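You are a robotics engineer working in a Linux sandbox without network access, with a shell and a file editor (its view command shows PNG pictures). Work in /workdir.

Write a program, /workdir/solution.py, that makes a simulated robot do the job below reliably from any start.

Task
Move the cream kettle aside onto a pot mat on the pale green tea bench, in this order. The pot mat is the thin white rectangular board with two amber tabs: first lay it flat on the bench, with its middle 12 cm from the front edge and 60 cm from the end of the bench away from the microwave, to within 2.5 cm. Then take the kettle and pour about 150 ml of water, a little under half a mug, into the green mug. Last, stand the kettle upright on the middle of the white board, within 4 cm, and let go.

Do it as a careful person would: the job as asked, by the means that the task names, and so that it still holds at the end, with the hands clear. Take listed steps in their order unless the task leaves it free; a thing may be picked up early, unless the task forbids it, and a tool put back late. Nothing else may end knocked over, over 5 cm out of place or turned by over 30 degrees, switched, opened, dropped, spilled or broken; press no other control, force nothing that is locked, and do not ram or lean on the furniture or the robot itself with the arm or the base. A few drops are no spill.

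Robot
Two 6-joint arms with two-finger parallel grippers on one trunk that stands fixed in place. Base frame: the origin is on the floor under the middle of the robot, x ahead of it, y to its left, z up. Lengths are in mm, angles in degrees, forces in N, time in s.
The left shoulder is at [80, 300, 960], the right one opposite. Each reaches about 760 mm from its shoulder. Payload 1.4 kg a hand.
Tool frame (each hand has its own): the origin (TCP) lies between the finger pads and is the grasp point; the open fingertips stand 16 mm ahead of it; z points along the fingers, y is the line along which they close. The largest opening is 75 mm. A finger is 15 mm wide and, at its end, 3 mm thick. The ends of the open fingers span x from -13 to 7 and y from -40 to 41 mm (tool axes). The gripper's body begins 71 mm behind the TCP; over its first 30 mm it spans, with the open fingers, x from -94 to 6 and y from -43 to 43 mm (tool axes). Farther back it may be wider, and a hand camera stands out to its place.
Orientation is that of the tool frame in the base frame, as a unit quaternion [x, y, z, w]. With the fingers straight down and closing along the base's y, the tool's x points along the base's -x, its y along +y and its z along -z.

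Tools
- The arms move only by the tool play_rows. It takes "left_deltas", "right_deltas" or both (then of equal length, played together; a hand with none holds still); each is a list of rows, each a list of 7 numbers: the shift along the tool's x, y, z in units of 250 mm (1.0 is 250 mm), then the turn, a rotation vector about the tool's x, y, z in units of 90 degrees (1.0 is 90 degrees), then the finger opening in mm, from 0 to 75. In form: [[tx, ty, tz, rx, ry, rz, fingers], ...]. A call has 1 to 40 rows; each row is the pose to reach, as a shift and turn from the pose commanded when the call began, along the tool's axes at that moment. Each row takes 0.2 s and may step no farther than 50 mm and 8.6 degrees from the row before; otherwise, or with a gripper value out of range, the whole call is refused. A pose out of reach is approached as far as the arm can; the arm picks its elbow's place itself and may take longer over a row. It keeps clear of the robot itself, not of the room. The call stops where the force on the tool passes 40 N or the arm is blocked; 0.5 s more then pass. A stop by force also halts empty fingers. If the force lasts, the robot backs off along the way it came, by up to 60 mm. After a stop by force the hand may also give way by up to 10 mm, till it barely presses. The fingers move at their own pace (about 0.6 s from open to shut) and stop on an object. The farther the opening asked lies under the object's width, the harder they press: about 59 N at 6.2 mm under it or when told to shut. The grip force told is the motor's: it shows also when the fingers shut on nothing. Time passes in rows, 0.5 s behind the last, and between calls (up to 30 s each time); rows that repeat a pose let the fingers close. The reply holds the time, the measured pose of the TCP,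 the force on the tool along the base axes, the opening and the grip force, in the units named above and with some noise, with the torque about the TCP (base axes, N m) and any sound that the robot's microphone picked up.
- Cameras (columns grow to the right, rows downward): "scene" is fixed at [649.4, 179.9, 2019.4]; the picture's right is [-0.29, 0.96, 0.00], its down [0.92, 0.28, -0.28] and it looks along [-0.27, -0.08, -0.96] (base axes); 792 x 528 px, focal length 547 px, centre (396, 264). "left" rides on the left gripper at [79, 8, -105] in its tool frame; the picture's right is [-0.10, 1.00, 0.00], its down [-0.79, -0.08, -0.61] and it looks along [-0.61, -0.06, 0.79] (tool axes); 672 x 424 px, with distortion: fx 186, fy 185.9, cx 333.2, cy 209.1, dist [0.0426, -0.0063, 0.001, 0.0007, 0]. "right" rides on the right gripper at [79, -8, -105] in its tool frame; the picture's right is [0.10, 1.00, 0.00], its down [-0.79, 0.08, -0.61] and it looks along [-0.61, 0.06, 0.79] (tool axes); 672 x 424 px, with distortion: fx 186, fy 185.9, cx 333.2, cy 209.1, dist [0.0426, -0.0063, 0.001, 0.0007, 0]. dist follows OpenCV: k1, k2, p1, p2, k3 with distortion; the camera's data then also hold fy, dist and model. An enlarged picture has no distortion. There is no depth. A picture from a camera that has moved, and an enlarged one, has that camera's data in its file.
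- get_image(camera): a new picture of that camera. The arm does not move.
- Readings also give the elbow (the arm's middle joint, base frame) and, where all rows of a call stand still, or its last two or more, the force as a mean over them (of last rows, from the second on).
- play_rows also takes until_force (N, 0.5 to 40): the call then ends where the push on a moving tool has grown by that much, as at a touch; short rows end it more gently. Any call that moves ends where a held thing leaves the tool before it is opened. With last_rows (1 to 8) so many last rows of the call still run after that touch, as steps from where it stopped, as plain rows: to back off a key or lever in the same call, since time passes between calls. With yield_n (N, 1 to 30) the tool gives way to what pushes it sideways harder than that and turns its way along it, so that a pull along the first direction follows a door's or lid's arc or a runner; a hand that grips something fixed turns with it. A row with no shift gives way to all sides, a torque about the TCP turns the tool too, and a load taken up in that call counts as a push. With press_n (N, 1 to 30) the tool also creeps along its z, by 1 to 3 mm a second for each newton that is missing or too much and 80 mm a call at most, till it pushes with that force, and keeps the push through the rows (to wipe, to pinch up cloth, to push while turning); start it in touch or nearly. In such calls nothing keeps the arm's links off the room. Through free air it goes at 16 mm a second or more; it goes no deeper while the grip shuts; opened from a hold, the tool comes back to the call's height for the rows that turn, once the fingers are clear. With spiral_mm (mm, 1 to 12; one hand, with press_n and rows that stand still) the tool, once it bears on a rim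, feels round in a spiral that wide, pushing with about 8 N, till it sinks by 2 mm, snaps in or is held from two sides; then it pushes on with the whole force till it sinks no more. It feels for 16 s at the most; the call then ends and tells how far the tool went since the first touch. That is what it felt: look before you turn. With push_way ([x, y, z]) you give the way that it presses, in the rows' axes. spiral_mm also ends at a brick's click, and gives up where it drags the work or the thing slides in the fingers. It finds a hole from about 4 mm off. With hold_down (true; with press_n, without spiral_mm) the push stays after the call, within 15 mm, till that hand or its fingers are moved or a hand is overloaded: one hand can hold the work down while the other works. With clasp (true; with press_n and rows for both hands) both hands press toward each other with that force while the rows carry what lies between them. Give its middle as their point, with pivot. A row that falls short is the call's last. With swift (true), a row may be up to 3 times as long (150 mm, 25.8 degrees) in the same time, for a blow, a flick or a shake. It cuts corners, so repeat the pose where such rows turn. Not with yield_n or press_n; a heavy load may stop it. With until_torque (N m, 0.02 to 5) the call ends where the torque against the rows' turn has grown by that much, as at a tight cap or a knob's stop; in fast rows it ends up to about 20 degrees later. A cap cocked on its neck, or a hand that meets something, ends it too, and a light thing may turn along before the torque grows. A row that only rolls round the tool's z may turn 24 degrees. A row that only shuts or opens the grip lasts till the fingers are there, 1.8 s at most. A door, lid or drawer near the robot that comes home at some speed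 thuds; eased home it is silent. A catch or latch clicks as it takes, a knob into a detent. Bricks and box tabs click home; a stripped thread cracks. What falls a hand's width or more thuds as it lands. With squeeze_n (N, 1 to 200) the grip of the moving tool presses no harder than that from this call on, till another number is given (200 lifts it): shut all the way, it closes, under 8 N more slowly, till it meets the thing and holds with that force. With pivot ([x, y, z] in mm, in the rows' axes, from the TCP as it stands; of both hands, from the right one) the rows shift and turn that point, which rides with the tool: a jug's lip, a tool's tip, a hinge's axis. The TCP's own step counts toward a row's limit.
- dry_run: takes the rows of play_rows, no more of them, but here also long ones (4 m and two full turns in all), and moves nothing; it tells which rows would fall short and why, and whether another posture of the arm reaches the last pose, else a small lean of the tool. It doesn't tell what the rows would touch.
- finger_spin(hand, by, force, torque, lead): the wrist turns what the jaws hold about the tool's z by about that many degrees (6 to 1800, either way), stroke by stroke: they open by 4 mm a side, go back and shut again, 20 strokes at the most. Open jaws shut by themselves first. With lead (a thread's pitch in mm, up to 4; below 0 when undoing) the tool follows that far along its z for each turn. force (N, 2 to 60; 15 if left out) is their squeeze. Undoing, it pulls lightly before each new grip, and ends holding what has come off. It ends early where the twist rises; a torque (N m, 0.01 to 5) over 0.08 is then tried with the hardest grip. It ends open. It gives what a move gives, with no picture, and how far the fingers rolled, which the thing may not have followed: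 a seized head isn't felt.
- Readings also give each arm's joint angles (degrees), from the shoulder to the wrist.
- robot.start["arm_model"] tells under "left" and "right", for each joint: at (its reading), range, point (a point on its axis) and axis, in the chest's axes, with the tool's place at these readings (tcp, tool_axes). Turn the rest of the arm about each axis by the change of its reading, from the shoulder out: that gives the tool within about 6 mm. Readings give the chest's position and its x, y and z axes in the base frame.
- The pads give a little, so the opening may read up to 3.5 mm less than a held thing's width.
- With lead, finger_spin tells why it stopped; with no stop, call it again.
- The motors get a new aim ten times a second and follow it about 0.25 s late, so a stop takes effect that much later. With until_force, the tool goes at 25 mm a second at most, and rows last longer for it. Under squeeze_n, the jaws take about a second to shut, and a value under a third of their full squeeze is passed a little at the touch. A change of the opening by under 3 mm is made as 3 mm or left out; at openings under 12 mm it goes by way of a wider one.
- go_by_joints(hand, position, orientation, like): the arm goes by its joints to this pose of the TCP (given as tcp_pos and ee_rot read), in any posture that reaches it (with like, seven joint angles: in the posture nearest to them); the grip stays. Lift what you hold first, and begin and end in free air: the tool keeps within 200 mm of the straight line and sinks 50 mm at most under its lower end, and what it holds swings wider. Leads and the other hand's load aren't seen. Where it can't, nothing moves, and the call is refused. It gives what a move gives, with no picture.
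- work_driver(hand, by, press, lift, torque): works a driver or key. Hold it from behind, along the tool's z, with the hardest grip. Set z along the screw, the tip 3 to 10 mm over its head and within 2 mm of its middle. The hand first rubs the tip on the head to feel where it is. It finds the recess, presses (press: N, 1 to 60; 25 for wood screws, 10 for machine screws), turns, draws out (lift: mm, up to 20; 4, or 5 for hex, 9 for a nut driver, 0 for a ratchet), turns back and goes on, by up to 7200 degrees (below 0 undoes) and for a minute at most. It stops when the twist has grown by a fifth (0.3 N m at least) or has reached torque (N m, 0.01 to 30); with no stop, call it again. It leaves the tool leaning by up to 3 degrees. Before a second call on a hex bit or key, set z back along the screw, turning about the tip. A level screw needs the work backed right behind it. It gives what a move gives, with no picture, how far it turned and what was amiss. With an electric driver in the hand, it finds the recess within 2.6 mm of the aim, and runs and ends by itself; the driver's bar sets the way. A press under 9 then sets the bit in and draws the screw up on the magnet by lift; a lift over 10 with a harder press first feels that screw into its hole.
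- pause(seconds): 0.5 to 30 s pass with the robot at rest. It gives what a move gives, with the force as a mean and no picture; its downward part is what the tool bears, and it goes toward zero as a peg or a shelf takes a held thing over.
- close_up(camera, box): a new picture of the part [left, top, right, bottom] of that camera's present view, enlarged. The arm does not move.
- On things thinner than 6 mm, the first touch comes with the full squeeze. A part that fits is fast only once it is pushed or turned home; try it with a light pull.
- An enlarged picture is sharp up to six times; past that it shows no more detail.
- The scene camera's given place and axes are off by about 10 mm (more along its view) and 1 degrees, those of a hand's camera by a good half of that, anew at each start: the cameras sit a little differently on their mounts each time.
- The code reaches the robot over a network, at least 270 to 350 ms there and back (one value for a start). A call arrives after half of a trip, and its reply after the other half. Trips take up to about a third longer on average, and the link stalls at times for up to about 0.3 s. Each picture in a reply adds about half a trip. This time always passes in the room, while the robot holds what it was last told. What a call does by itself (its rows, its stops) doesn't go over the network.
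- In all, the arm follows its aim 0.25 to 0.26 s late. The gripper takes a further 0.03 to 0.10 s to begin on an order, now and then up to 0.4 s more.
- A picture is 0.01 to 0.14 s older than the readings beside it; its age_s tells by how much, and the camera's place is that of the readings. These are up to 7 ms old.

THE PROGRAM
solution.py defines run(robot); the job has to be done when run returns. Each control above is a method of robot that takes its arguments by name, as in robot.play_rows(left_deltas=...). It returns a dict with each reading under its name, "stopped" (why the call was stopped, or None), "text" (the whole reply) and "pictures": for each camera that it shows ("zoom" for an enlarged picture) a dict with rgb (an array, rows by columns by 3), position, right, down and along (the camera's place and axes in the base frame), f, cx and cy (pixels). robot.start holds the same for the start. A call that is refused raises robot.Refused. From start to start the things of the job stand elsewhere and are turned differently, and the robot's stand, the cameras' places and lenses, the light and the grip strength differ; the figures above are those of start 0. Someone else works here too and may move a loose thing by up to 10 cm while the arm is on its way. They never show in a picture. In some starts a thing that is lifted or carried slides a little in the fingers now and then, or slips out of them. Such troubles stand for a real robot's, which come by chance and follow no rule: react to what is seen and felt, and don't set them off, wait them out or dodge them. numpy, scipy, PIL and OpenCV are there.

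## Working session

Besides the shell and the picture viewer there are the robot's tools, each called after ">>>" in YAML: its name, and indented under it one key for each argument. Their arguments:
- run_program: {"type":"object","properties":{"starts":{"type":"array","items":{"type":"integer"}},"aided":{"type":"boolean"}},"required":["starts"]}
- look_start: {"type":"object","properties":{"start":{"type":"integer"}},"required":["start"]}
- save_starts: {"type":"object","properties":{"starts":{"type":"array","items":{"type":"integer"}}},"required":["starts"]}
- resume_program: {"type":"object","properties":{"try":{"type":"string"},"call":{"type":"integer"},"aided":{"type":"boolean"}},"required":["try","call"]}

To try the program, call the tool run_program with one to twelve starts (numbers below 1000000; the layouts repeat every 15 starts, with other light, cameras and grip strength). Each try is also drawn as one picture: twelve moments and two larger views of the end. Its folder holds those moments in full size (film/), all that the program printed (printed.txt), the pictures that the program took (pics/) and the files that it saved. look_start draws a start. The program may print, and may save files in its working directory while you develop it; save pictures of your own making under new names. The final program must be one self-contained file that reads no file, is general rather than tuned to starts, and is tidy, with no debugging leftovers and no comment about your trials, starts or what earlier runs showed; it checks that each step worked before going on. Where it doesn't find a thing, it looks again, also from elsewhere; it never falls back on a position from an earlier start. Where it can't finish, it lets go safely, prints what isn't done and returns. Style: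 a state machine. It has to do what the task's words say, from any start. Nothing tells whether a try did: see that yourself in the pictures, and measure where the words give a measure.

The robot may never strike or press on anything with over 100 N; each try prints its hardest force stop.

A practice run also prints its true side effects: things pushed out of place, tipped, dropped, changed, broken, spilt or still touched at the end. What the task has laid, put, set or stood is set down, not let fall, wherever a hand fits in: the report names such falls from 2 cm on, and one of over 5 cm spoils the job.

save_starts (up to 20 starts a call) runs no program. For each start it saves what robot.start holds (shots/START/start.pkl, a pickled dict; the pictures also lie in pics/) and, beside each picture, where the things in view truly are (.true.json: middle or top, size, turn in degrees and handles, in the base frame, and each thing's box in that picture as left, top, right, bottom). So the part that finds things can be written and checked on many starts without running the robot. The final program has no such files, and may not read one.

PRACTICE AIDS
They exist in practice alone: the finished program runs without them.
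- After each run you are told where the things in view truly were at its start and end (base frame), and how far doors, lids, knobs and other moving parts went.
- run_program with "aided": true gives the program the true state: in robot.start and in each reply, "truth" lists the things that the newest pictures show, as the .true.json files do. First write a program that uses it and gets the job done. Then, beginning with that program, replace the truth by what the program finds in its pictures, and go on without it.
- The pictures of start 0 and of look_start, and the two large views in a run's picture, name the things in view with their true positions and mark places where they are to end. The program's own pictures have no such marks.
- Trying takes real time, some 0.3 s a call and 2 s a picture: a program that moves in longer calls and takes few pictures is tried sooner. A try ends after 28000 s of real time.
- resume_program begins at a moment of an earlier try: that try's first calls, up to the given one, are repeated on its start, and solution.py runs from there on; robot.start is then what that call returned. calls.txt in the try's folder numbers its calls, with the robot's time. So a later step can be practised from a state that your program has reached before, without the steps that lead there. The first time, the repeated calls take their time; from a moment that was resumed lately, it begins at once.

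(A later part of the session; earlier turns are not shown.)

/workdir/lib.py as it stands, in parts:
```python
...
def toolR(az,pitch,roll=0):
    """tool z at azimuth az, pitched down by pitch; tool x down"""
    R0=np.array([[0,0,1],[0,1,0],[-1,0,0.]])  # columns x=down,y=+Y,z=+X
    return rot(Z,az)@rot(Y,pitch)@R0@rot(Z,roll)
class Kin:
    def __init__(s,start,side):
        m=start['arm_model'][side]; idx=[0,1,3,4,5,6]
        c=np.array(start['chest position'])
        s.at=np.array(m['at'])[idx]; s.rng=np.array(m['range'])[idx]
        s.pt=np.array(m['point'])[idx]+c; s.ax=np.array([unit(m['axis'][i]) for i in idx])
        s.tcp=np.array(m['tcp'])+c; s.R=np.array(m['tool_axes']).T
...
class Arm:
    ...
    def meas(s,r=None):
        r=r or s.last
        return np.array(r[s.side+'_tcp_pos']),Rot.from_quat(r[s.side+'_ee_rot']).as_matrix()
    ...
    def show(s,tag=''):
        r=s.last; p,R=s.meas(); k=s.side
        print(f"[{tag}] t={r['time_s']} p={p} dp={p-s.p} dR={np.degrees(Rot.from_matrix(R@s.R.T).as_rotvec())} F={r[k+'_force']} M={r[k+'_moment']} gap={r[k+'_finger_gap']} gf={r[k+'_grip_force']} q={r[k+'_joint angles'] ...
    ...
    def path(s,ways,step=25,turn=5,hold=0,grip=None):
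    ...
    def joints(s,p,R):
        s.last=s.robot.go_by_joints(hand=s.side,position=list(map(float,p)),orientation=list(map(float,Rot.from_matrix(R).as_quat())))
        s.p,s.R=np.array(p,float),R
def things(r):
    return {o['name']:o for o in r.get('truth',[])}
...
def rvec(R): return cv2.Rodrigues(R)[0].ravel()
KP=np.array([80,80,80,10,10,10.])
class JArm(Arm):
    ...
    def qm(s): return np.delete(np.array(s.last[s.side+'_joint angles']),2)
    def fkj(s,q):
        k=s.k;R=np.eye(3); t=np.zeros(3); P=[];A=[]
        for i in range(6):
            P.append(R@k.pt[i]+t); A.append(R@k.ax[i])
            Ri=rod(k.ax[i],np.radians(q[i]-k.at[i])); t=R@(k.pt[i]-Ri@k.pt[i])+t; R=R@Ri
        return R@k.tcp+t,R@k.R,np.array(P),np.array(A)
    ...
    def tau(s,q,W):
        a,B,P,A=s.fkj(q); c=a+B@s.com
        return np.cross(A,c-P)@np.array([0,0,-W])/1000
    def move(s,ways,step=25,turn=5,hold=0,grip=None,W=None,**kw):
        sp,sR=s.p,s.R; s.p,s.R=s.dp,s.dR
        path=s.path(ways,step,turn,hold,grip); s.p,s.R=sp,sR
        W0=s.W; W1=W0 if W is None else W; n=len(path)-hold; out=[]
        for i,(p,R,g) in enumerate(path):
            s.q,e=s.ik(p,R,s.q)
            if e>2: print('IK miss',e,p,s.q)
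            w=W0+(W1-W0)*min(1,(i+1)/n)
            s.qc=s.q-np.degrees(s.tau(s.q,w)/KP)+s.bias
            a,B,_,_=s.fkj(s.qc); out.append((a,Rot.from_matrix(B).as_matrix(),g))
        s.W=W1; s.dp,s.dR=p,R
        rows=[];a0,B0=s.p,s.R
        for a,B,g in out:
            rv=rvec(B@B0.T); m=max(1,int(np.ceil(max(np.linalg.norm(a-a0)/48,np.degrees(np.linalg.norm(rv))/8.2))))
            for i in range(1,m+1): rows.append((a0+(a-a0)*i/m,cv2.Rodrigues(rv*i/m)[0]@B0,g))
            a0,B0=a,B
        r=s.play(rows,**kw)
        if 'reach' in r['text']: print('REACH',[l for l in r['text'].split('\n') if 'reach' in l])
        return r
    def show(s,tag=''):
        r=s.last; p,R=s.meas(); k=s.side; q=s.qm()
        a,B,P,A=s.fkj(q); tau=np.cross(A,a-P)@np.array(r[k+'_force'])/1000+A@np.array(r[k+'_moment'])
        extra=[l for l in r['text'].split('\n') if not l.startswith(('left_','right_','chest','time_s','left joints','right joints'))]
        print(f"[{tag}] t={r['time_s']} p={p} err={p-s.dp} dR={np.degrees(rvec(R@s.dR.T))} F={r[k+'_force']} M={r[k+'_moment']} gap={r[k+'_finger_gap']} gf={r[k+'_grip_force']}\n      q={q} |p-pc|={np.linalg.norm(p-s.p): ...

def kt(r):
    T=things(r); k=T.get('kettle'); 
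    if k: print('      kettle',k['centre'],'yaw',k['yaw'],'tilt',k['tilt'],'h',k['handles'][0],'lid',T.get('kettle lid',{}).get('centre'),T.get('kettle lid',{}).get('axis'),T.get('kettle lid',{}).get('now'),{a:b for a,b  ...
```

>>> run_program:
  starts: [13]
  aided: true

```text
start 13: the program ran to its end; ended at 27 s after 15 calls; force stops 0; side effects: kettle is still touched; picture: runs/005_start13/film.png
truly, at the start (base frame, mm): place mat blank middle [472.0, -237.0, 902.0], turned -90.0 degrees; tea bench top [608.0, 100.0, 900.0], turned -90.0 degrees; kettle middle [688.0, 87.0, 1014.0], turned -90.0 degrees; mug middle [447.0, 234.0, 947.0], turned 135.0 degrees; microwave power dial middle [438.0, 417.0, 1094.0], turned to 180.0 degrees (shut 0.0, open 180.0); teaspoon middle [417.0, -520.0, 907.0], turned -90.0 degrees; kitchen scale tare button middle [489.0, -555.0, 919.0], slid to -0.0 (shut 0.0, open 2.0); tea bench first drawer middle [511.0, 430.0, 797.0], slid to 0.0 (shut 0.0, open 320.0); kitchen scale middle [575.0, -500.0, 909.0], turned -90.0 degrees; microwave door middle [466.0, 646.0, 1041.0], turned to 0.0 degrees (shut 0.0, open 100.0); kettle switch middle [591.0, 63.0, 938.0], turned to 0.0 degrees (shut 0.0, open 14.0); tea bench second drawer middle [511.0, -230.0, 797.0], slid to 0.0 (shut 0.0, open 320.0); toaster browning dial middle [587.0, -230.0, 938.0], turned to 100.0 degrees (shut 0.0, open 250.0); kettle lid middle [689.0, 115.0, 1115.0], turned to -0.0 degrees (shut 0.0, open 82.0); kettle base middle [688.0, 118.0, 911.0], turned -90.0 degrees
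truly, at the end (base frame, mm): place mat blank middle [472.0, -237.0, 902.0], turned -90.0 degrees; tea bench top [608.0, 100.0, 900.0], turned -90.0 degrees; kettle middle [687.0, 87.0, 1014.0], turned -90.0 degrees; mug middle [447.0, 234.0, 947.0], turned 135.0 degrees; kettle lid middle [688.0, 115.0, 1115.0], turned to -0.0 degrees (shut 0.0, open 82.0); kettle switch middle [591.0, 64.0, 938.0], turned to 0.0 degrees (shut 0.0, open 14.0); kettle base middle [688.0, 118.0, 911.0], turned -90.0 degrees; toaster lever middle [696.0, -200.0, 1026.0], slid to -0.0 (shut 0.0, open 76.0); toaster middle [727.0, -200.0, 995.0], turned -90.0 degrees; toaster cancel button middle [590.0, -170.0, 938.0], slid to -0.0 (shut 0.0, open 2.0); teaspoon middle [417.0, -520.0, 907.0], turned -90.0 degrees; toaster browning dial middle [587.0, -230.0, 938.0], turned to 100.0 degrees (shut 0.0, open 250.0); kitchen scale tare button middle [489.0, -555.0, 919.0], slid to -0.0 (shut 0.0, open 2.0); kitchen scale middle [575.0, -500.0, 909.0], turned -90.0 degrees; tea bench second drawer middle [511.0, -230.0, 797.0], slid to 0.0 (shut 0.0, open 320.0); mug middle [816.0, -360.0, 947.0], turned 30.0 degrees
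truly, parts that move: microwave power dial turns from 0 (shut) to 180 (open) degrees: 180 at the start, 180 to 180 on the way, 180 at the end; kitchen scale tare button slides from 0 (shut) to 2 (open) mm: -0 at the start, -0 to -0 on the way, -0 at the end; tea bench first drawer slides from 0 (shut) to 320 (open) mm: 0 at the start, 0 to 0 on the way, 0 at the end; microwave door turns from 0 (shut) to 100 (open) degrees: 0 at the start, 0 to 0 on the way, 0 at the end; kettle switch turns from 0 (shut) to 14 (open) degrees: 0 at the start, 0 to 0 on the way, 0 at the end; tea bench second drawer slides from 0 (shut) to 320 (open) mm: 0 at the start, 0 to 0 on the way, 0 at the end; toaster browning dial turns from 0 (shut) to 250 (open) degrees: 100 at the start, 100 to 100 on the way, 100 at the end; kettle lid turns from 0 (shut) to 82 (open) degrees: -0 at the start, -0 to -0 on the way, -0 at the end
-0.4 -1.8] tau=[-0.19, -1.0, 0.14, 0.27, 0.47, -0.45] tau1N=[0.0, 0.605, 0.399, 0.148, -0.017, 0.117] []
      kettle [688.0, 87.0, 1014.0] yaw -90.0 tilt 0 h [688.0, -6.0, 1029.0] lid [689.0, 115.0, 1115.0] [1.0, 0.0, 0.0] -0.0 {}
[lift 5] t=15.3 p=[ 687.7    0.6 1047.5] err=[-3.3 -0.4  5.5] dR=[ 2.7 -0.2 -1. ] F=[-5.1, 2.8, -4.6] M=[-0.11, -0.04, 0.0] gap=22.8 gf=57.5
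      q=[ 32.3  51.1  55.6 -11.  121.4   7.3] |p-pc|=48 q-qc=[ 0.3  1.3  1.9  4.4 -1.   0.5] tau=[-0.23, 2.48, 2.5, 1.27, 0.38, -0.03] tau1N=[0.0, 0.604, 0.399, 0.147, -0.018, 0.119] []
      kettle [688.0, 87.0, 1014.0] yaw -90.0 tilt 0 h [688.0, -6.0, 1029.0] lid [688.0, 115.0, 1115.0] [1.0, 0.0, 0.0] -0.0 {}
[lift 8] t=17.9 p=[ 687.8    1.5 1049.8] err=[-3.2  0.5  4.8] dR=[ 3.1  0.2 -0.8] F=[-10.3, 5.7, -8.6] M=[-0.53, -0.11, 0.03] gap=22.8 gf=57.4
      q=[ 32.2  51.2  54.6  -9.8 121.6   7.1] |p-pc|=80 q-qc=[ 0.2  2.7  2.3  7.5 -1.2  2.2] tau=[-0.54, 4.33, 4.51, 2.23, 0.78, 0.25] tau1N=[0.0, 0.603, 0.397, 0.145, -0.019, 0.119] []
      kettle [688.0, 88.0, 1014.0] yaw -90.0 tilt 0 h [688.0, -6.0, 1030.0] lid [689.0, 116.0, 1115.0] [1.0, 0.0, 0.0] -0.0 {}
[lift 10] t=20.6 p=[ 688.2    2.1 1050.9] err=[-2.8  1.1  2.9] dR=[ 3.   0.2 -0.7] F=[-6.5, 3.8, -11.0] M=[-0.69, -0.04, -0.01] gap=22.8 gf=57.7
      q=[ 32.2  51.1  54.5  -9.6 121.7   7.2] |p-pc|=103 q-qc=[ 0.2  3.5  3.4  8.7 -1.3  3.7] tau=[-0.44, 6.28, 5.27, 2.44, 0.42, 0.49] tau1N=[0.0, 0.603, 0.397, 0.145, -0.019, 0.119] []
      kettle [688.0, 88.0, 1015.0] yaw -90.0 tilt 0 h [688.0, -5.0, 1030.0] lid [689.0, 117.0, 1115.0] [1.0, 0.0, 0.0] -0.0 {}
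[lift 11] t=23.3 p=[ 688.2    2.6 1052.4] err=[-2.8  1.6  1.4] dR=[ 3.   0.3 -0.5] F=[-6.4, 4.0, -12.0] M=[-0.84, 0.08, 0.0] gap=22.8 gf=58.0
      q=[ 32.2  51.1  54.1  -9.  121.8   7.2] |p-pc|=115 q-qc=[ 0.2  4.   3.9  9.5 -1.3  4.3] tau=[-0.61, 6.96, 5.75, 2.67, 0.43, 0.62] tau1N=[0.0, 0.602, 0.397, 0.144, -0.02, 0.119] []
      kettle [688.0, 88.0, 1015.0] yaw -90.0 tilt 1 h [688.0, -5.0, 1031.0] lid [689.0, 118.0, 1116.0] [1.0, 0.0, 0.0] -0.0 {}
[lift 12] t=26.4 p=[ 686.2    0.1 1046.8] err=[-4.8 -0.9 -7.2] dR=[ 3.5  1.6 -1.4] F=[-1.8, 1.7, -0.7] M=[-0.11, -0.32, -0.18] gap=22.8 gf=58.0
      q=[ 32.3  51.3  53.8  -7.3 121.1   7.6] |p-pc|=0 q-qc=[ 0.3  4.7  4.6 11.4 -2.1  5.4] tau=[-0.34, -0.07, 0.19, -0.0, 0.09, 0.01] tau1N=[0.0, 0.602, 0.396, 0.144, -0.025, 0.119] ['stops so far: 1', 'stopped in row 6 (left hand): the arm was blocked; the commanded pose is now the measured one']
```

```bash
cd /workdir; d=$(ls -d runs/* | tail -1); cat $d/printed.txt | head -14
```

```text
[pre] t=5.8 p=[ 581.9    3.8 1060.9] err=[0.5 2.8 2.3] dR=[0.3 0.4 0.1] F=[-4.1, 3.8, -0.4] M=[0.0, 0.07, -0.07] gap=65.0 gf=0.2
      q=[ 39.   28.5  89.9 -21.6 128.8  11.1] |p-pc|=4 q-qc=[-0.2 -0.3 -0.3  0.9 -0.3  0. ] tau=[-0.7, -0.28, 0.97, 0.51, 0.51, -0.18] tau1N=[0.0, 0.493, 0.367, 0.123, -0.022, 0.115] []
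[in] t=9.5 p=[ 687.7    0.4 1045.9] err=[-3.3 -0.6  6.9] dR=[-0.6 -0.4  0.1] F=[-6.5, 4.2, -1.4] M=[-0.05, -0.04, 0.03] gap=65.0 gf=0.0
      q=[ 32.2  50.9  56.7 -12.3 122.2  10.5] |p-pc|=8 q-qc=[ 0.2 -1.2  1.  -0.4  0.3  0.4] tau=[-0.73, 0.21, 1.21, 0.73, 0.66, -0.14] tau1N=[0.0, 0.604, 0.399, 0.147, -0.017, 0.114] []
[shut] t=12.5 p=[ 687.9   -0.6 1045.2] err=[-3.1 -1.6  6.2] dR=[ 1.5 -0.5 -0.7] F=[-5.1, 2.7, 0.9] M=[0.34, -0.1, 0.03] gap=22.8 gf=58.3
      q=[ 32.3  51.1  56.4 -12.2 121.5   8.3] |p-pc|=7 q-qc=[ 0.3 -1.   0.7 -0.3 -0.4 -1.8] tau=[-0.19, -1.0, 0.14, 0.27, 0.47, -0.45] tau1N=[0.0, 0.605, 0.399, 0.148, -0.017, 0.117] []
      kettle [688.0, 87.0, 1014.0] yaw -90.0 tilt 0 h [688.0, -6.0, 1029.0] lid [689.0, 115.0, 1115.0] [1.0, 0.0, 0.0] -0.0 {}
[lift 5] t=15.3 p=[ 687.7    0.6 1047.5] err=[-3.3 -0.4  5.5] dR=[ 2.7 -0.2 -1. ] F=[-5.1, 2.8, -4.6] M=[-0.11, -0.04, 0.0] gap=22.8 gf=57.5
      q=[ 32.3  51.1  55.6 -11.  121.4   7.3] |p-pc|=48 q-qc=[ 0.3  1.3  1.9  4.4 -1.   0.5] tau=[-0.23, 2.48, 2.5, 1.27, 0.38, -0.03] tau1N=[0.0, 0.604, 0.399, 0.147, -0.018, 0.119] []
      kettle [688.0, 87.0, 1014.0] yaw -90.0 tilt 0 h [688.0, -6.0, 1029.0] lid [688.0, 115.0, 1115.0] [1.0, 0.0, 0.0] -0.0 {}
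[lift 8] t=17.9 p=[ 687.8    1.5 1049.8] err=[-3.2  0.5  4.8] dR=[ 3.1  0.2 -0.8] F=[-10.3, 5.7, -8.6] M=[-0.53, -0.11, 0.03] gap=22.8 gf=57.4
      q=[ 32.2  51.2  54.6  -9.8 121.6   7.1] |p-pc|=80 q-qc=[ 0.2  2.7  2.3  7.5 -1.2  2.2] tau=[-0.54, 4.33, 4.51, 2.23, 0.78, 0.25] tau1N=[0.0, 0.603, 0.397, 0.145, -0.019, 0.119] []
      kettle [688.0, 88.0, 1014.0] yaw -90.0 tilt 0 h [688.0, -6.0, 1030.0] lid [689.0, 116.0, 1115.0] [1.0, 0.0, 0.0] -0.0 {}
[lift 10] t=20.6 p=[ 688.2    2.1 1050.9] err=[-2.8  1.1  2.9] dR=[ 3.   0.2 -0.7] F=[-6.5, 3.8, -11.0] M=[-0.69, -0.04, -0.01] gap=22.8 gf=57.7
```

```bash
cd /workdir; cat > solution.py <<'EOF'
import sys; sys.path.insert(0,'/workdir')
from lib import *
def run(robot):
    s=robot.start; T=things(s); cam=s['pictures']['scene']
    L=JArm(robot,'left')
    h=np.array(T['kettle']['handles'][0])+[3,8,10]
    R=toolR(0,5,-4)
    L.move([((330,260,1080),toolR(-10,65)),((420,120,1130),toolR(-20,30)),(h-110*R[:,2]+[0,0,10],R)],grip=65,hold=2); L.show('pre')
    L.move([(h,None)],step=10,hold=2); L.show('in')
    L.move([(None,None)],grip=0,hold=5); L.show('shut')
    r=L.move([(L.dp+[0,0,5],None)],step=1,hold=0,W=10); L.show(f'lift')
    r=L.move([(L.dp+[0,0,40],None)],step=5,hold=0,W=13); L.show(f'lift')
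    r=robot.get_image(camera='left'); kt(r)
    if L.last['stopped']: return
    r=L.move([(L.dp+[0,0,20],None)],step=5,hold=0); L.show(f'lift')
    r=robot.get_image(camera='left'); kt(r)
    r=L.move([(L.dp+[-50,0,0],None)],step=5,hold=0); L.show(f'lift')
    r=robot.get_image(camera='left'); kt(r)
    L.last=robot.pause(seconds=2); L.show('pause')
    r=L.move([(L.dp+[-5,0,0],None)],step=1,hold=0); L.show(f'lift')
    r=robot.get_image(camera='left'); kt(r)
EOF
```

```text
(no output)
```

>>> run_program:
  starts: [13]
  aided: true

```text
start 13: the program ran to its end; ended at 18 s after 6 calls; force stops 0; side effects: kettle is still touched; picture: runs/006_start13/film.png
truly, at the start (base frame, mm): place mat blank middle [472.0, -237.0, 902.0], turned -90.0 degrees; tea bench top [608.0, 100.0, 900.0], turned -90.0 degrees; kettle middle [688.0, 87.0, 1014.0], turned -90.0 degrees; mug middle [447.0, 234.0, 947.0], turned 135.0 degrees; microwave power dial middle [438.0, 417.0, 1094.0], turned to 180.0 degrees (shut 0.0, open 180.0); teaspoon middle [417.0, -520.0, 907.0], turned -90.0 degrees; kitchen scale tare button middle [489.0, -555.0, 919.0], slid to -0.0 (shut 0.0, open 2.0); tea bench first drawer middle [511.0, 430.0, 797.0], slid to 0.0 (shut 0.0, open 320.0); kitchen scale middle [575.0, -500.0, 909.0], turned -90.0 degrees; microwave door middle [466.0, 646.0, 1041.0], turned to 0.0 degrees (shut 0.0, open 100.0); kettle switch middle [591.0, 63.0, 938.0], turned to 0.0 degrees (shut 0.0, open 14.0); tea bench second drawer middle [511.0, -230.0, 797.0], slid to 0.0 (shut 0.0, open 320.0); toaster browning dial middle [587.0, -230.0, 938.0], turned to 100.0 degrees (shut 0.0, open 250.0); kettle lid middle [689.0, 115.0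, 1115.0], turned to -0.0 degrees (shut 0.0, open 82.0); kettle base middle [688.0, 118.0, 911.0], turned -90.0 degrees
truly, at the end (base frame, mm): place mat blank middle [472.0, -237.0, 902.0], turned -90.0 degrees; tea bench top [608.0, 100.0, 900.0], turned -90.0 degrees; kettle middle [684.0, 83.0, 1014.0], turned -91.0 degrees; mug middle [447.0, 234.0, 947.0], turned 135.0 degrees; kettle lid middle [685.0, 111.0, 1115.0], turned to -0.0 degrees (shut 0.0, open 82.0); kettle switch middle [588.0, 60.0, 938.0], turned to 0.0 degrees (shut 0.0, open 14.0); kettle base middle [688.0, 118.0, 911.0], turned -90.0 degrees; toaster lever middle [696.0, -200.0, 1026.0], slid to -0.0 (shut 0.0, open 76.0); toaster middle [727.0, -200.0, 995.0], turned -90.0 degrees; toaster cancel button middle [590.0, -170.0, 938.0], slid to -0.0 (shut 0.0, open 2.0); teaspoon middle [417.0, -520.0, 907.0], turned -90.0 degrees; toaster browning dial middle [587.0, -230.0, 938.0], turned to 100.0 degrees (shut 0.0, open 250.0); kitchen scale tare button middle [489.0, -555.0, 919.0], slid to -0.0 (shut 0.0, open 2.0); kitchen scale middle [575.0, -500.0, 909.0], turned -90.0 degrees; tea bench second drawer middle [511.0, -230.0, 797.0], slid to 0.0 (shut 0.0, open 320.0); mug middle [816.0, -360.0, 947.0], turned 30.0 degrees
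truly, parts that move: microwave power dial turns from 0 (shut) to 180 (open) degrees: 180 at the start, 180 to 180 on the way, 180 at the end; kitchen scale tare button slides from 0 (shut) to 2 (open) mm: -0 at the start, -0 to -0 on the way, -0 at the end; tea bench first drawer slides from 0 (shut) to 320 (open) mm: 0 at the start, 0 to 0 on the way, 0 at the end; microwave door turns from 0 (shut) to 100 (open) degrees: 0 at the start, 0 to 0 on the way, 0 at the end; kettle switch turns from 0 (shut) to 14 (open) degrees: 0 at the start, 0 to 0 on the way, 0 at the end; tea bench second drawer slides from 0 (shut) to 320 (open) mm: 0 at the start, 0 to 0 on the way, 0 at the end; toaster browning dial turns from 0 (shut) to 250 (open) degrees: 100 at the start, 100 to 100 on the way, 100 at the end; kettle lid turns from 0 (shut) to 82 (open) degrees: -0 at the start, -0 to -0 on the way, -0 at the end
[pre] t=5.8 p=[ 581.2    3.9 1060.1] err=[-0.2  2.9  1.5] dR=[-0.2  0.4 -0. ] F=[-3.7, 3.5, -0.2] M=[-0.01, 0.09, -0.06] gap=65.0 gf=0.2
      q=[ 39.2  28.6  89.9 -21.6 128.8   8.5] |p-pc|=3 q-qc=[-0.3 -0.5  0.3  0.7 -0.5  0.4] tau=[-0.66, -0.33, 0.83, 0.45, 0.48, -0.15] tau1N=[0.0, 0.491, 0.365, 0.121, -0.023, 0.119] []
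[in] t=9.5 p=[ 687.8    0.1 1046.1] err=[-3.2 -0.9  7.1] dR=[-0.9 -0.6  0.2] F=[-6.4, 4.2, -1.4] M=[-0.05, -0.04, 0.03] gap=65.0 gf=0.0
      q=[ 32.5  51.3  56.1 -12.3 122.4   7.6] |p-pc|=8 q-qc=[ 0.3 -1.2  1.2 -0.8  0.3  0.5] tau=[-0.75, 0.22, 1.19, 0.72, 0.67, -0.14] tau1N=[0.0, 0.602, 0.396, 0.145, -0.017, 0.118] []
[shut] t=12.0 p=[ 687.8   -0.5 1047. ] err=[-3.2 -1.5  8. ] dR=[-0.3 -0.5 -0.2] F=[-4.7, 1.9, 0.1] M=[0.08, 0.05, 0.08] gap=22.8 gf=58.1
      q=[ 32.5  51.4  55.6 -11.7 122.2   7.1] |p-pc|=9 q-qc=[ 0.3 -1.1  0.7 -0.2  0.1 -0. ] tau=[0.14, -0.41, 0.43, 0.38, 0.37, -0.16] tau1N=[0.0, 0.603, 0.396, 0.145, -0.017, 0.119] []
[lift] t=13.8 p=[ 688.1    1.4 1051.4] err=[-2.9  0.4  7.4] dR=[ 0.9 -0.5 -0.2] F=[-5.7, 3.0, -11.0] M=[-1.06, -0.06, 0.03] gap=22.8 gf=57.6
      q=[ 32.4  51.3  54.9 -11.  122.2   5.9] |p-pc|=98 q-qc=[ 0.2  3.3  3.8  7.7 -1.   5.6] tau=[-0.21, 6.17, 4.96, 2.12, 0.33, 0.9] tau1N=[0.0, 0.602, 0.396, 0.144, -0.017, 0.12] []
[lift] t=16.8 p=[ 682.4   -3.6 1050.4] err=[ -8.6  -4.6 -33.6] dR=[ 0.7  5.8 -0.9] F=[-12.5, 7.4, -6.3] M=[-0.66, 0.26, -0.02] gap=22.4 gf=57.9
      q=[ 32.6  53.1  45.6   3.9 121.1  10. ] |p-pc|=0 q-qc=[ 0.4  5.8  5.5 15.4 -2.4 11.7] tau=[-0.79, 2.76, 3.73, 2.47, 0.77, 0.31] tau1N=[0.0, 0.597, 0.386, 0.135, -0.039, 0.118] ['stops so far: 1', 'stopped in row 8 (left hand): the arm was blocked; the commanded pose is now the measured one']
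      kettle [684.0, 83.0, 1014.0] yaw -91.0 tilt 0 h [683.0, -11.0, 1029.0] lid [685.0, 111.0, 1115.0] [1.0, -0.02, 0.0] -0.0 {}
```

```bash
cd /workdir; d=$(ls -d runs/* | tail -1); cat $d/printed.txt | head -14
```

```text
[pre] t=5.8 p=[ 581.2    3.9 1060.1] err=[-0.2  2.9  1.5] dR=[-0.2  0.4 -0. ] F=[-3.7, 3.5, -0.2] M=[-0.01, 0.09, -0.06] gap=65.0 gf=0.2
      q=[ 39.2  28.6  89.9 -21.6 128.8   8.5] |p-pc|=3 q-qc=[-0.3 -0.5  0.3  0.7 -0.5  0.4] tau=[-0.66, -0.33, 0.83, 0.45, 0.48, -0.15] tau1N=[0.0, 0.491, 0.365, 0.121, -0.023, 0.119] []
[in] t=9.5 p=[ 687.8    0.1 1046.1] err=[-3.2 -0.9  7.1] dR=[-0.9 -0.6  0.2] F=[-6.4, 4.2, -1.4] M=[-0.05, -0.04, 0.03] gap=65.0 gf=0.0
      q=[ 32.5  51.3  56.1 -12.3 122.4   7.6] |p-pc|=8 q-qc=[ 0.3 -1.2  1.2 -0.8  0.3  0.5] tau=[-0.75, 0.22, 1.19, 0.72, 0.67, -0.14] tau1N=[0.0, 0.602, 0.396, 0.145, -0.017, 0.118] []
[shut] t=12.0 p=[ 687.8   -0.5 1047. ] err=[-3.2 -1.5  8. ] dR=[-0.3 -0.5 -0.2] F=[-4.7, 1.9, 0.1] M=[0.08, 0.05, 0.08] gap=22.8 gf=58.1
      q=[ 32.5  51.4  55.6 -11.7 122.2   7.1] |p-pc|=9 q-qc=[ 0.3 -1.1  0.7 -0.2  0.1 -0. ] tau=[0.14, -0.41, 0.43, 0.38, 0.37, -0.16] tau1N=[0.0, 0.603, 0.396, 0.145, -0.017, 0.119] []
[lift] t=13.8 p=[ 688.1    1.4 1051.4] err=[-2.9  0.4  7.4] dR=[ 0.9 -0.5 -0.2] F=[-5.7, 3.0, -11.0] M=[-1.06, -0.06, 0.03] gap=22.8 gf=57.6
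      q=[ 32.4  51.3  54.9 -11.  122.2   5.9] |p-pc|=98 q-qc=[ 0.2  3.3  3.8  7.7 -1.   5.6] tau=[-0.21, 6.17, 4.96, 2.12, 0.33, 0.9] tau1N=[0.0, 0.602, 0.396, 0.144, -0.017, 0.12] []
[lift] t=16.8 p=[ 682.4   -3.6 1050.4] err=[ -8.6  -4.6 -33.6] dR=[ 0.7  5.8 -0.9] F=[-12.5, 7.4, -6.3] M=[-0.66, 0.26, -0.02] gap=22.4 gf=57.9
      q=[ 32.6  53.1  45.6   3.9 121.1  10. ] |p-pc|=0 q-qc=[ 0.4  5.8  5.5 15.4 -2.4 11.7] tau=[-0.79, 2.76, 3.73, 2.47, 0.77, 0.31] tau1N=[0.0, 0.597, 0.386, 0.135, -0.039, 0.118] ['stops so far: 1', 'stopped in row 8 (left hand): the arm was blocked; the commanded pose is now the measured one']
      kettle [684.0, 83.0, 1014.0] yaw -91.0 tilt 0 h [683.0, -11.0, 1029.0] lid [685.0, 111.0, 1115.0] [1.0, -0.02, 0.0] -0.0 {}
```

```bash
cd /workdir; cat > solution.py <<'EOF'
import sys; sys.path.insert(0,'/workdir')
from lib import *
def sh(L,tag):
    p,R=L.meas(); print(tag,'poserr',round(np.linalg.norm(p-L.p0)),'roterr',round(np.degrees(np.linalg.norm(rvec(R@L.R0.T))),1),'dq',L.qm()-L.qc,'F',L.last['left_force'],L.last['stopped'])
def run(robot):
    L=JArm(robot,'left')
    L.com=np.zeros(3)
    for P,R in (((500,60,915),toolR(-25,88)),((480,60,925),toolR(-25,45))):
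        L.move([((380,130,1050),toolR(-20,70)),(np.add(P,(0,0,40)),R)],grip=0,hold=2); L.show('pre')
        L.move([(np.add(P,(0,0,-15)),R)],step=8,hold=2); L.show('touch')
        for W in range(10,40,2):
            q=L.qm()
            L.q=q.copy(); L.dp,L.dR=L.fkj(q)[:2]
            a,B,_,_=L.fkj(q+np.degrees(L.tau(q,W)/KP)); L.p0,L.R0=a,B
            r=L.move([(None,None)],W=-W,hold=1); sh(L,W)
            if r['stopped']: break
        L.W=0; L.q=L.qm(); L.dp,L.dR=L.meas()
        L.move([(L.dp+[0,0,60],None)])
EOF
```

```text
(no output)
```

>>> run_program:
  starts: [13]

```text
start 13: the program ran to its end; ended at 43 s after 27 calls; force stops 2, the hardest at 52 N; side effects: none; picture: runs/007_start13/film.png
truly, at the start (base frame, mm): place mat blank middle [472.0, -237.0, 902.0], turned -90.0 degrees; tea bench top [608.0, 100.0, 900.0], turned -90.0 degrees; kettle middle [688.0, 87.0, 1014.0], turned -90.0 degrees; mug middle [447.0, 234.0, 947.0], turned 135.0 degrees; microwave power dial middle [438.0, 417.0, 1094.0], turned to 180.0 degrees (shut 0.0, open 180.0); teaspoon middle [417.0, -520.0, 907.0], turned -90.0 degrees; kitchen scale tare button middle [489.0, -555.0, 919.0], slid to -0.0 (shut 0.0, open 2.0); tea bench first drawer middle [511.0, 430.0, 797.0], slid to 0.0 (shut 0.0, open 320.0); kitchen scale middle [575.0, -500.0, 909.0], turned -90.0 degrees; microwave door middle [466.0, 646.0, 1041.0], turned to 0.0 degrees (shut 0.0, open 100.0); kettle switch middle [591.0, 63.0, 938.0], turned to 0.0 degrees (shut 0.0, open 14.0); tea bench second drawer middle [511.0, -230.0, 797.0], slid to 0.0 (shut 0.0, open 320.0); toaster browning dial middle [587.0, -230.0, 938.0], turned to 100.0 degrees (shut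 0.0, open 250.0); kettle lid middle [689.0, 115.0, 1115.0], turned to -0.0 degrees (shut 0.0, open 82.0); kettle base middle [688.0, 118.0, 911.0], turned -90.0 degrees
truly, at the end (base frame, mm): place mat blank middle [472.0, -237.0, 902.0], turned -90.0 degrees; tea bench top [608.0, 100.0, 900.0], turned -90.0 degrees; kettle middle [688.0, 87.0, 1014.0], turned -90.0 degrees; mug middle [447.0, 234.0, 947.0], turned 135.0 degrees; kettle switch middle [591.0, 63.0, 938.0], turned to 0.0 degrees (shut 0.0, open 14.0); kettle base middle [688.0, 118.0, 911.0], turned -90.0 degrees; teaspoon middle [417.0, -520.0, 907.0], turned -90.0 degrees; toaster cancel button middle [590.0, -170.0, 938.0], slid to -0.0 (shut 0.0, open 2.0); kettle lid middle [689.0, 115.0, 1115.0], turned to -0.0 degrees (shut 0.0, open 82.0); kitchen scale tare button middle [489.0, -555.0, 919.0], slid to -0.0 (shut 0.0, open 2.0); toaster browning dial middle [587.0, -230.0, 938.0], turned to 100.0 degrees (shut 0.0, open 250.0); toaster lever middle [696.0, -200.0, 1026.0], slid to -0.0 (shut 0.0, open 76.0); tea bench second drawer middle [511.0, -230.0, 797.0], slid to 0.0 (shut 0.0, open 320.0); toaster middle [727.0, -200.0, 995.0], turned -90.0 degrees; kitchen scale middle [575.0, -500.0, 909.0], turned -90.0 degrees; microwave timer dial middle [438.0, 417.0, 997.0], turned to 0.0 degrees (shut 0.0, open 300.0)
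truly, parts that move: microwave power dial turns from 0 (shut) to 180 (open) degrees: 180 at the start, 180 to 180 on the way, 180 at the end; kitchen scale tare button slides from 0 (shut) to 2 (open) mm: -0 at the start, -0 to -0 on the way, -0 at the end; tea bench first drawer slides from 0 (shut) to 320 (open) mm: 0 at the start, 0 to 0 on the way, 0 at the end; microwave door turns from 0 (shut) to 100 (open) degrees: 0 at the start, 0 to 0 on the way, 0 at the end; kettle switch turns from 0 (shut) to 14 (open) degrees: 0 at the start, 0 to 0 on the way, 0 at the end; tea bench second drawer slides from 0 (shut) to 320 (open) mm: 0 at the start, 0 to 0 on the way, 0 at the end; toaster browning dial turns from 0 (shut) to 250 (open) degrees: 100 at the start, 100 to 100 on the way, 100 at the end; kettle lid turns from 0 (shut) to 82 (open) degrees: -0 at the start, -0 to -0 on the way, -0 at the end
ssed its limit at 52 N (the readings are from after the stop); the commanded pose is now the measured one']
IK miss 475.97412945256076 [480.   60.  957.1] [ 30.9 117.    3.   87.   94.6   4.5]
IK miss 469.7176959748267 [480.   60.  949.3] [ 30.9 117.    3.   87.   94.5   4.4]
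IK miss 463.5037435977176 [480.   60.  941.4] [ 30.9 117.    3.   87.   94.4   4.4]
IK miss 457.3347803752132 [480.   60.  933.6] [ 30.9 117.    3.   87.   94.4   4.4]
IK miss 451.2142523622921 [480.   60.  925.7] [ 30.9 117.    3.   87.   94.4   4.4]
IK miss 445.1457038928192 [480.   60.  917.9] [ 30.9 117.    3.   87.   94.3   4.4]
IK miss 439.1324722624046 [480.  60. 910.] [ 30.9 117.    3.   87.   94.3   4.4]
IK miss 439.13279797236225 [480.  60. 910.] [ 30.9 117.    3.   87.   94.3   4.4]
IK miss 439.1327545062258 [480.  60. 910.] [ 30.9 117.    3.   87.   94.3   4.4]
[touch] t=27.8 p=[495.7  61.3 915.6] err=[15.7  1.3  5.6] dR=[13.8 25.4  0.9] F=[-8.3, 4.7, -1.1] M=[-0.03, -0.12, 0.02] gap=0.0 gf=0.0
      q=[29.4 50.  47.2 66.8 93.2  4.1] |p-pc|=0 q-qc=[ -1.5 -67.   44.2 -20.2  -1.1  -0.3] tau=[-0.09, 0.83, 2.23, 2.23, 0.05, -0.02] tau1N=[0.0, 0.477, 0.275, 0.024, -0.006, 0.001] ['stops so far: 3, the hardest at 52 N', 'stopped in row 5 (left hand): the force on the tool passed its limit at 49 N (the readings are from after the stop); the commanded pose is now the measured one']
10 poserr 40 roterr 6.9 dq [ 0.1 -3.8 -1.  -2.   0.3 -0.1] F [5.1, -3.1, 14.9] None
12 poserr 49 roterr 8.1 dq [ 0.  -4.1 -2.4 -1.6  0.4 -0.1] F [0.2, 0.3, 15.0] None
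14 poserr 57 roterr 9.2 dq [ 0.1 -4.4 -3.5 -1.4  0.6 -0.1] F [-2.9, 3.3, 15.6] None
16 poserr 64 roterr 10.6 dq [ 0.  -5.5 -2.9 -2.2  0.6 -0.1] F [-0.1, 1.5, 19.3] None
18 poserr 73 roterr 11.8 dq [ 0.  -5.8 -4.1 -1.8  0.5 -0.3] F [-4.3, 2.8, 20.3] None
20 poserr 80 roterr 12.7 dq [ 0.  -6.2 -4.9 -1.6  0.8 -0.2] F [-1.7, 1.3, 22.7] None
22 poserr 86 roterr 13.8 dq [ 0.  -6.9 -5.2 -1.7  0.8 -0.1] F [-3.4, 2.7, 22.9] None
24 poserr 92 roterr 14.8 dq [ 0.  -7.7 -5.2 -1.9  0.9 -0.2] F [-2.4, 0.3, 25.5] None
26 poserr 97 roterr 15.2 dq [ 0.1 -7.6 -6.4 -1.4  1.  -0.3] F [-3.1, 1.9, 25.9] None
28 poserr 117 roterr 18.1 dq [-0.2 -9.7 -7.  -1.3  1.2 -0.3] F [2.1, -1.3, 4.0] stopped in row 2 (left hand): the arm was blocked (hand on something outside); the commanded pose is now the measured one
IK miss 2.139195353570977 [496.3  60.6 956.3] [29.6 63.9 10.8 87.  93.5  4.1]
IK miss 14.602670631145113 [496.3  60.6 976.3] [29.6 61.8 10.8 87.  93.5  4. ]
```

```bash
cd /workdir; d=$(ls -d runs/* | tail -1); cat $d/printed.txt | head -50
```

```text
IK miss 16.785045342648036 [448.6  90.  995.7] [28.3 47.  33.3 87.  91.1  5.3]
IK miss 53.32621491049608 [465.7  80.  982.1] [28.3 63.9  3.3 87.  90.7  4.7]
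IK miss 62.33876988830397 [482.9  70.  968.6] [28.3 66.5  3.3 87.  90.4  4. ]
IK miss 61.22396493887912 [500.  60. 955.] [28.4 69.   3.3 87.  90.1  3.4]
IK miss 61.00125646441701 [500.  60. 955.] [28.4 69.1  3.3 87.  90.1  3.4]
IK miss 60.992681817364335 [500.  60. 955.] [28.4 69.1  3.3 87.  90.1  3.4]
[pre] t=4.4 p=[522.1  47.3 949.5] err=[ 22.1 -12.7  -5.5] dR=[ -9.2 -17.3   0.3] F=[-3.4, 1.5, -0.4] M=[-0.01, -0.04, 0.07] gap=0.0 gf=44.4
      q=[28.5 57.2 26.7 74.5 90.4  3.7] |p-pc|=5 q-qc=[  0.1 -11.9  23.4 -12.5   0.3   0.3] tau=[0.1, 0.2, 0.64, 0.87, -0.02, 0.06] tau1N=[0.0, 0.507, 0.285, 0.048, 0.002, -0.001] []
IK miss 57.93258434709621 [500.   60.  947.1] [28.4 69.9  3.3 87.  90.1  3.4]
IK miss 54.76699538371396 [500.   60.  939.3] [28.4 70.8  3.3 87.  90.1  3.4]
IK miss 51.56089400600471 [500.   60.  931.4] [28.4 71.6  3.3 87.  90.1  3.4]
IK miss 48.31726743488151 [500.   60.  923.6] [28.4 72.5  3.3 87.  90.1  3.4]
IK miss 45.03785130221234 [500.   60.  915.7] [28.4 73.3  3.3 87.  90.1  3.4]
IK miss 41.725500076963804 [500.   60.  907.9] [28.4 74.2  3.3 87.  90.1  3.4]
IK miss 38.38459315929111 [500.  60. 900.] [28.4 75.1  3.3 87.  90.1  3.4]
IK miss 38.376979144002725 [500.  60. 900.] [28.4 75.1  3.3 87.  90.1  3.4]
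IK miss 38.376951125244645 [500.  60. 900.] [28.4 75.1  3.3 87.  90.1  3.4]
[touch] t=7.1 p=[518.5  48.2 915.9] err=[ 18.5 -11.8  15.9] dR=[ -7.1 -13.3   0. ] F=[-0.9, -0.7, 7.4] M=[0.0, -0.07, -0.01] gap=0.0 gf=44.4
      q=[28.6 62.4 23.7 76.8 90.3  3.5] |p-pc|=23 q-qc=[  0.2 -12.7  20.4 -10.2   0.2   0.1] tau=[0.56, -3.76, -1.98, -0.16, -0.16, 0.03] tau1N=[0.0, 0.503, 0.269, 0.029, 0.002, -0.001] []
10 poserr 38 roterr 5.9 dq [ 0.  -2.5 -3.  -0.3 -0.1  0. ] F [-3.6, 2.0, 6.8] None
12 poserr 55 roterr 9.0 dq [-0.1 -5.1 -1.4 -2.6 -0.1  0. ] F [-5.8, 2.6, 10.1] None
14 poserr 60 roterr 9.9 dq [ 0.  -6.  -0.8 -3.3 -0.1  0. ] F [-3.1, 0.7, 13.0] None
16 poserr 68 roterr 11.4 dq [ 0.1 -6.9 -0.7 -3.8 -0.2  0.1] F [-6.0, 3.1, 13.1] None
18 poserr 78 roterr 12.7 dq [ 0.1 -6.3 -3.9 -2.7 -0.1  0.1] F [-2.2, 0.7, 17.3] None
20 poserr 85 roterr 14.1 dq [ 0.  -7.  -4.1 -3.  -0.1  0.1] F [-2.0, 1.6, 19.1] None
22 poserr 92 roterr 15.2 dq [ 0.  -7.9 -4.  -3.4 -0.1 -0. ] F [-0.7, 0.1, 21.2] None
24 poserr 101 roterr 16.5 dq [ 0.  -8.3 -5.  -3.  -0.1  0. ] F [-3.0, 0.9, 21.4] None
26 poserr 109 roterr 18.0 dq [ 0.  -9.5 -4.7 -3.9 -0.2  0.1] F [-4.1, 1.5, 23.4] None
28 poserr 114 roterr 19.2 dq [  0.  -10.4  -4.   -4.8  -0.2   0.1] F [-1.5, 0.9, 26.1] None
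30 poserr 135 roterr 22.9 dq [  0.  -11.3  -6.1  -5.3  -0.4   0.2] F [7.1, -4.4, 6.9] stopped in row 2 (left hand): the arm was blocked (hand on something outside); the commanded pose is now the measured one
IK miss 3.51313997468388 [520.1  45.9 935.7] [28.7 68.7  6.7 86.2 90.2  3.5]
IK miss 10.088348245167628 [520.1  45.9 955.7] [28.7 66.7  6.7 87.  90.2  3.5]
IK miss 15.406206287282254 [520.1  45.9 975.7] [28.7 64.7  6.7 87.  90.2  3.5]
IK miss 7.82291647826671 [502.6  56.4 985. ] [28.7 62.7  6.7 87.  90.6  4.1]
IK miss 174.11886521027537 [485.1  66.9 994.3] [28.6 85.9  3.  87.  90.9  4.6]
IK miss 471.5537717526331 [ 467.6   77.4 1003.6] [ 28.6 117.    3.   87.   91.1   5. ]
IK miss 475.77328829421947 [ 450.1   87.9 1012.9] [ 28.5 117.    3.   87.   91.2   5.5]
IK miss 481.0052610692212 [ 432.5   98.5 1022.1] [ 28.5 117.    3.   87.   91.5   5.9]
IK miss 487.21671002100874 [ 415.   109.  1031.4] [ 28.4 117.    3.   87.   91.7   6.4]
IK miss 494.37066011386264 [ 397.5  119.5 1040.7] [ 28.4 117.    3.   87.   92.    7. ]
IK miss 502.42692274172975 [ 380.  130. 1050.] [ 28.3 117.    3.   87.   92.3   7.5]
IK miss 495.0221555271861 [ 396.7  118.3 1035.8] [ 28.5 117.    3.   87.   92.6   7.6]
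IK miss 489.17318312279366 [ 413.3  106.7 1021.7] [ 29.  117.    3.   87.   93.    7.5]
IK miss 484.93143483545094 [ 430.    95.  1007.5] [ 29.4 117.    3.   87.   93.4   7.2]
IK miss 482.34405208839013 [446.7  83.3 993.3] [ 29.9 117.    3.   87.   93.8   6.7]
IK miss 481.4458301221975 [463.3  71.7 979.2] [ 30.4 117.    3.   87.   94.2   6.2]
IK miss 482.2566874487514 [480.  60. 965.] [ 30.8 117.    3.   87.   94.6   5.4]
IK miss 482.25349355383406 [480.  60. 965.] [ 30.9 117.    3.   87.   94.7   5. ]
IK miss 482.2733059805174 [480.  60. 965.] [ 30.9 117.    3.   87.   94.7   4.7]
[pre] t=26.0 p=[495.1  61.1 914. ] err=[ 15.1   1.1 -51. ] dR=[14.3 29.9  0.6] F=[-5.3, 4.7, -0.9] M=[0.03, -0.06, -0.01] gap=0.0 gf=0.0
```

```bash
cd /workdir; python3 - <<'EOF'
s=open('/workdir/lib.py').read()
s=s.replace("s.rng=np.array(m['range'])[idx]","s.rng=np.array(m['range'])[idx]; s.rng[2,0]=18")
s=s.replace("if e>2: print('IK miss',e,p,s.q)","if e>8: raise RuntimeError(f'IK miss {e} {p} {s.q}')")
open('/workdir/lib.py','w').write(s)
EOF
cat > solution.py <<'EOF'
import sys; sys.path.insert(0,'/workdir')
from lib import *
def sh(L,tag):
    p,R=L.meas(); print(tag,'poserr',round(np.linalg.norm(p-L.p0)),'roterr',round(np.degrees(np.linalg.norm(rvec(R@L.R0.T))),1),'dq',L.qm()-L.qc,'F',L.last['left_force'],L.last['stopped'],p)
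def run(robot):
    L=JArm(robot,'left')
    L.com=np.zeros(3)
    L.move([((300,130,1000),toolR(0,85)),((300,130,885),None)],grip=0,hold=2); L.show('pre')
    L.move([((335,130,885),None)],step=8,hold=2); L.show('touch')
    def tau(q,W):
        a,B,P,A=L.fkj(q); return np.cross(A,a-P)@np.array([-W,0,0])/1000
    L.tau=tau
    q=L.qm(); L.q=q.copy(); L.dp,L.dR=L.fkj(q)[:2]
    for W in np.arange(6,24,1.):
        a,B,_,_=L.fkj(q-np.degrees(L.tau(q,W)/KP)); L.p0,L.R0=a,B
        r=L.move([(None,None)],W=W,hold=1); sh(L,W)
        if r['stopped']: break
    L.last=robot.pause(seconds=1); L.show()
    L.joints(L.p0,L.R0); sh(L,'joints'); print(L.last['text'])
EOF
```

```text
(no output)
```

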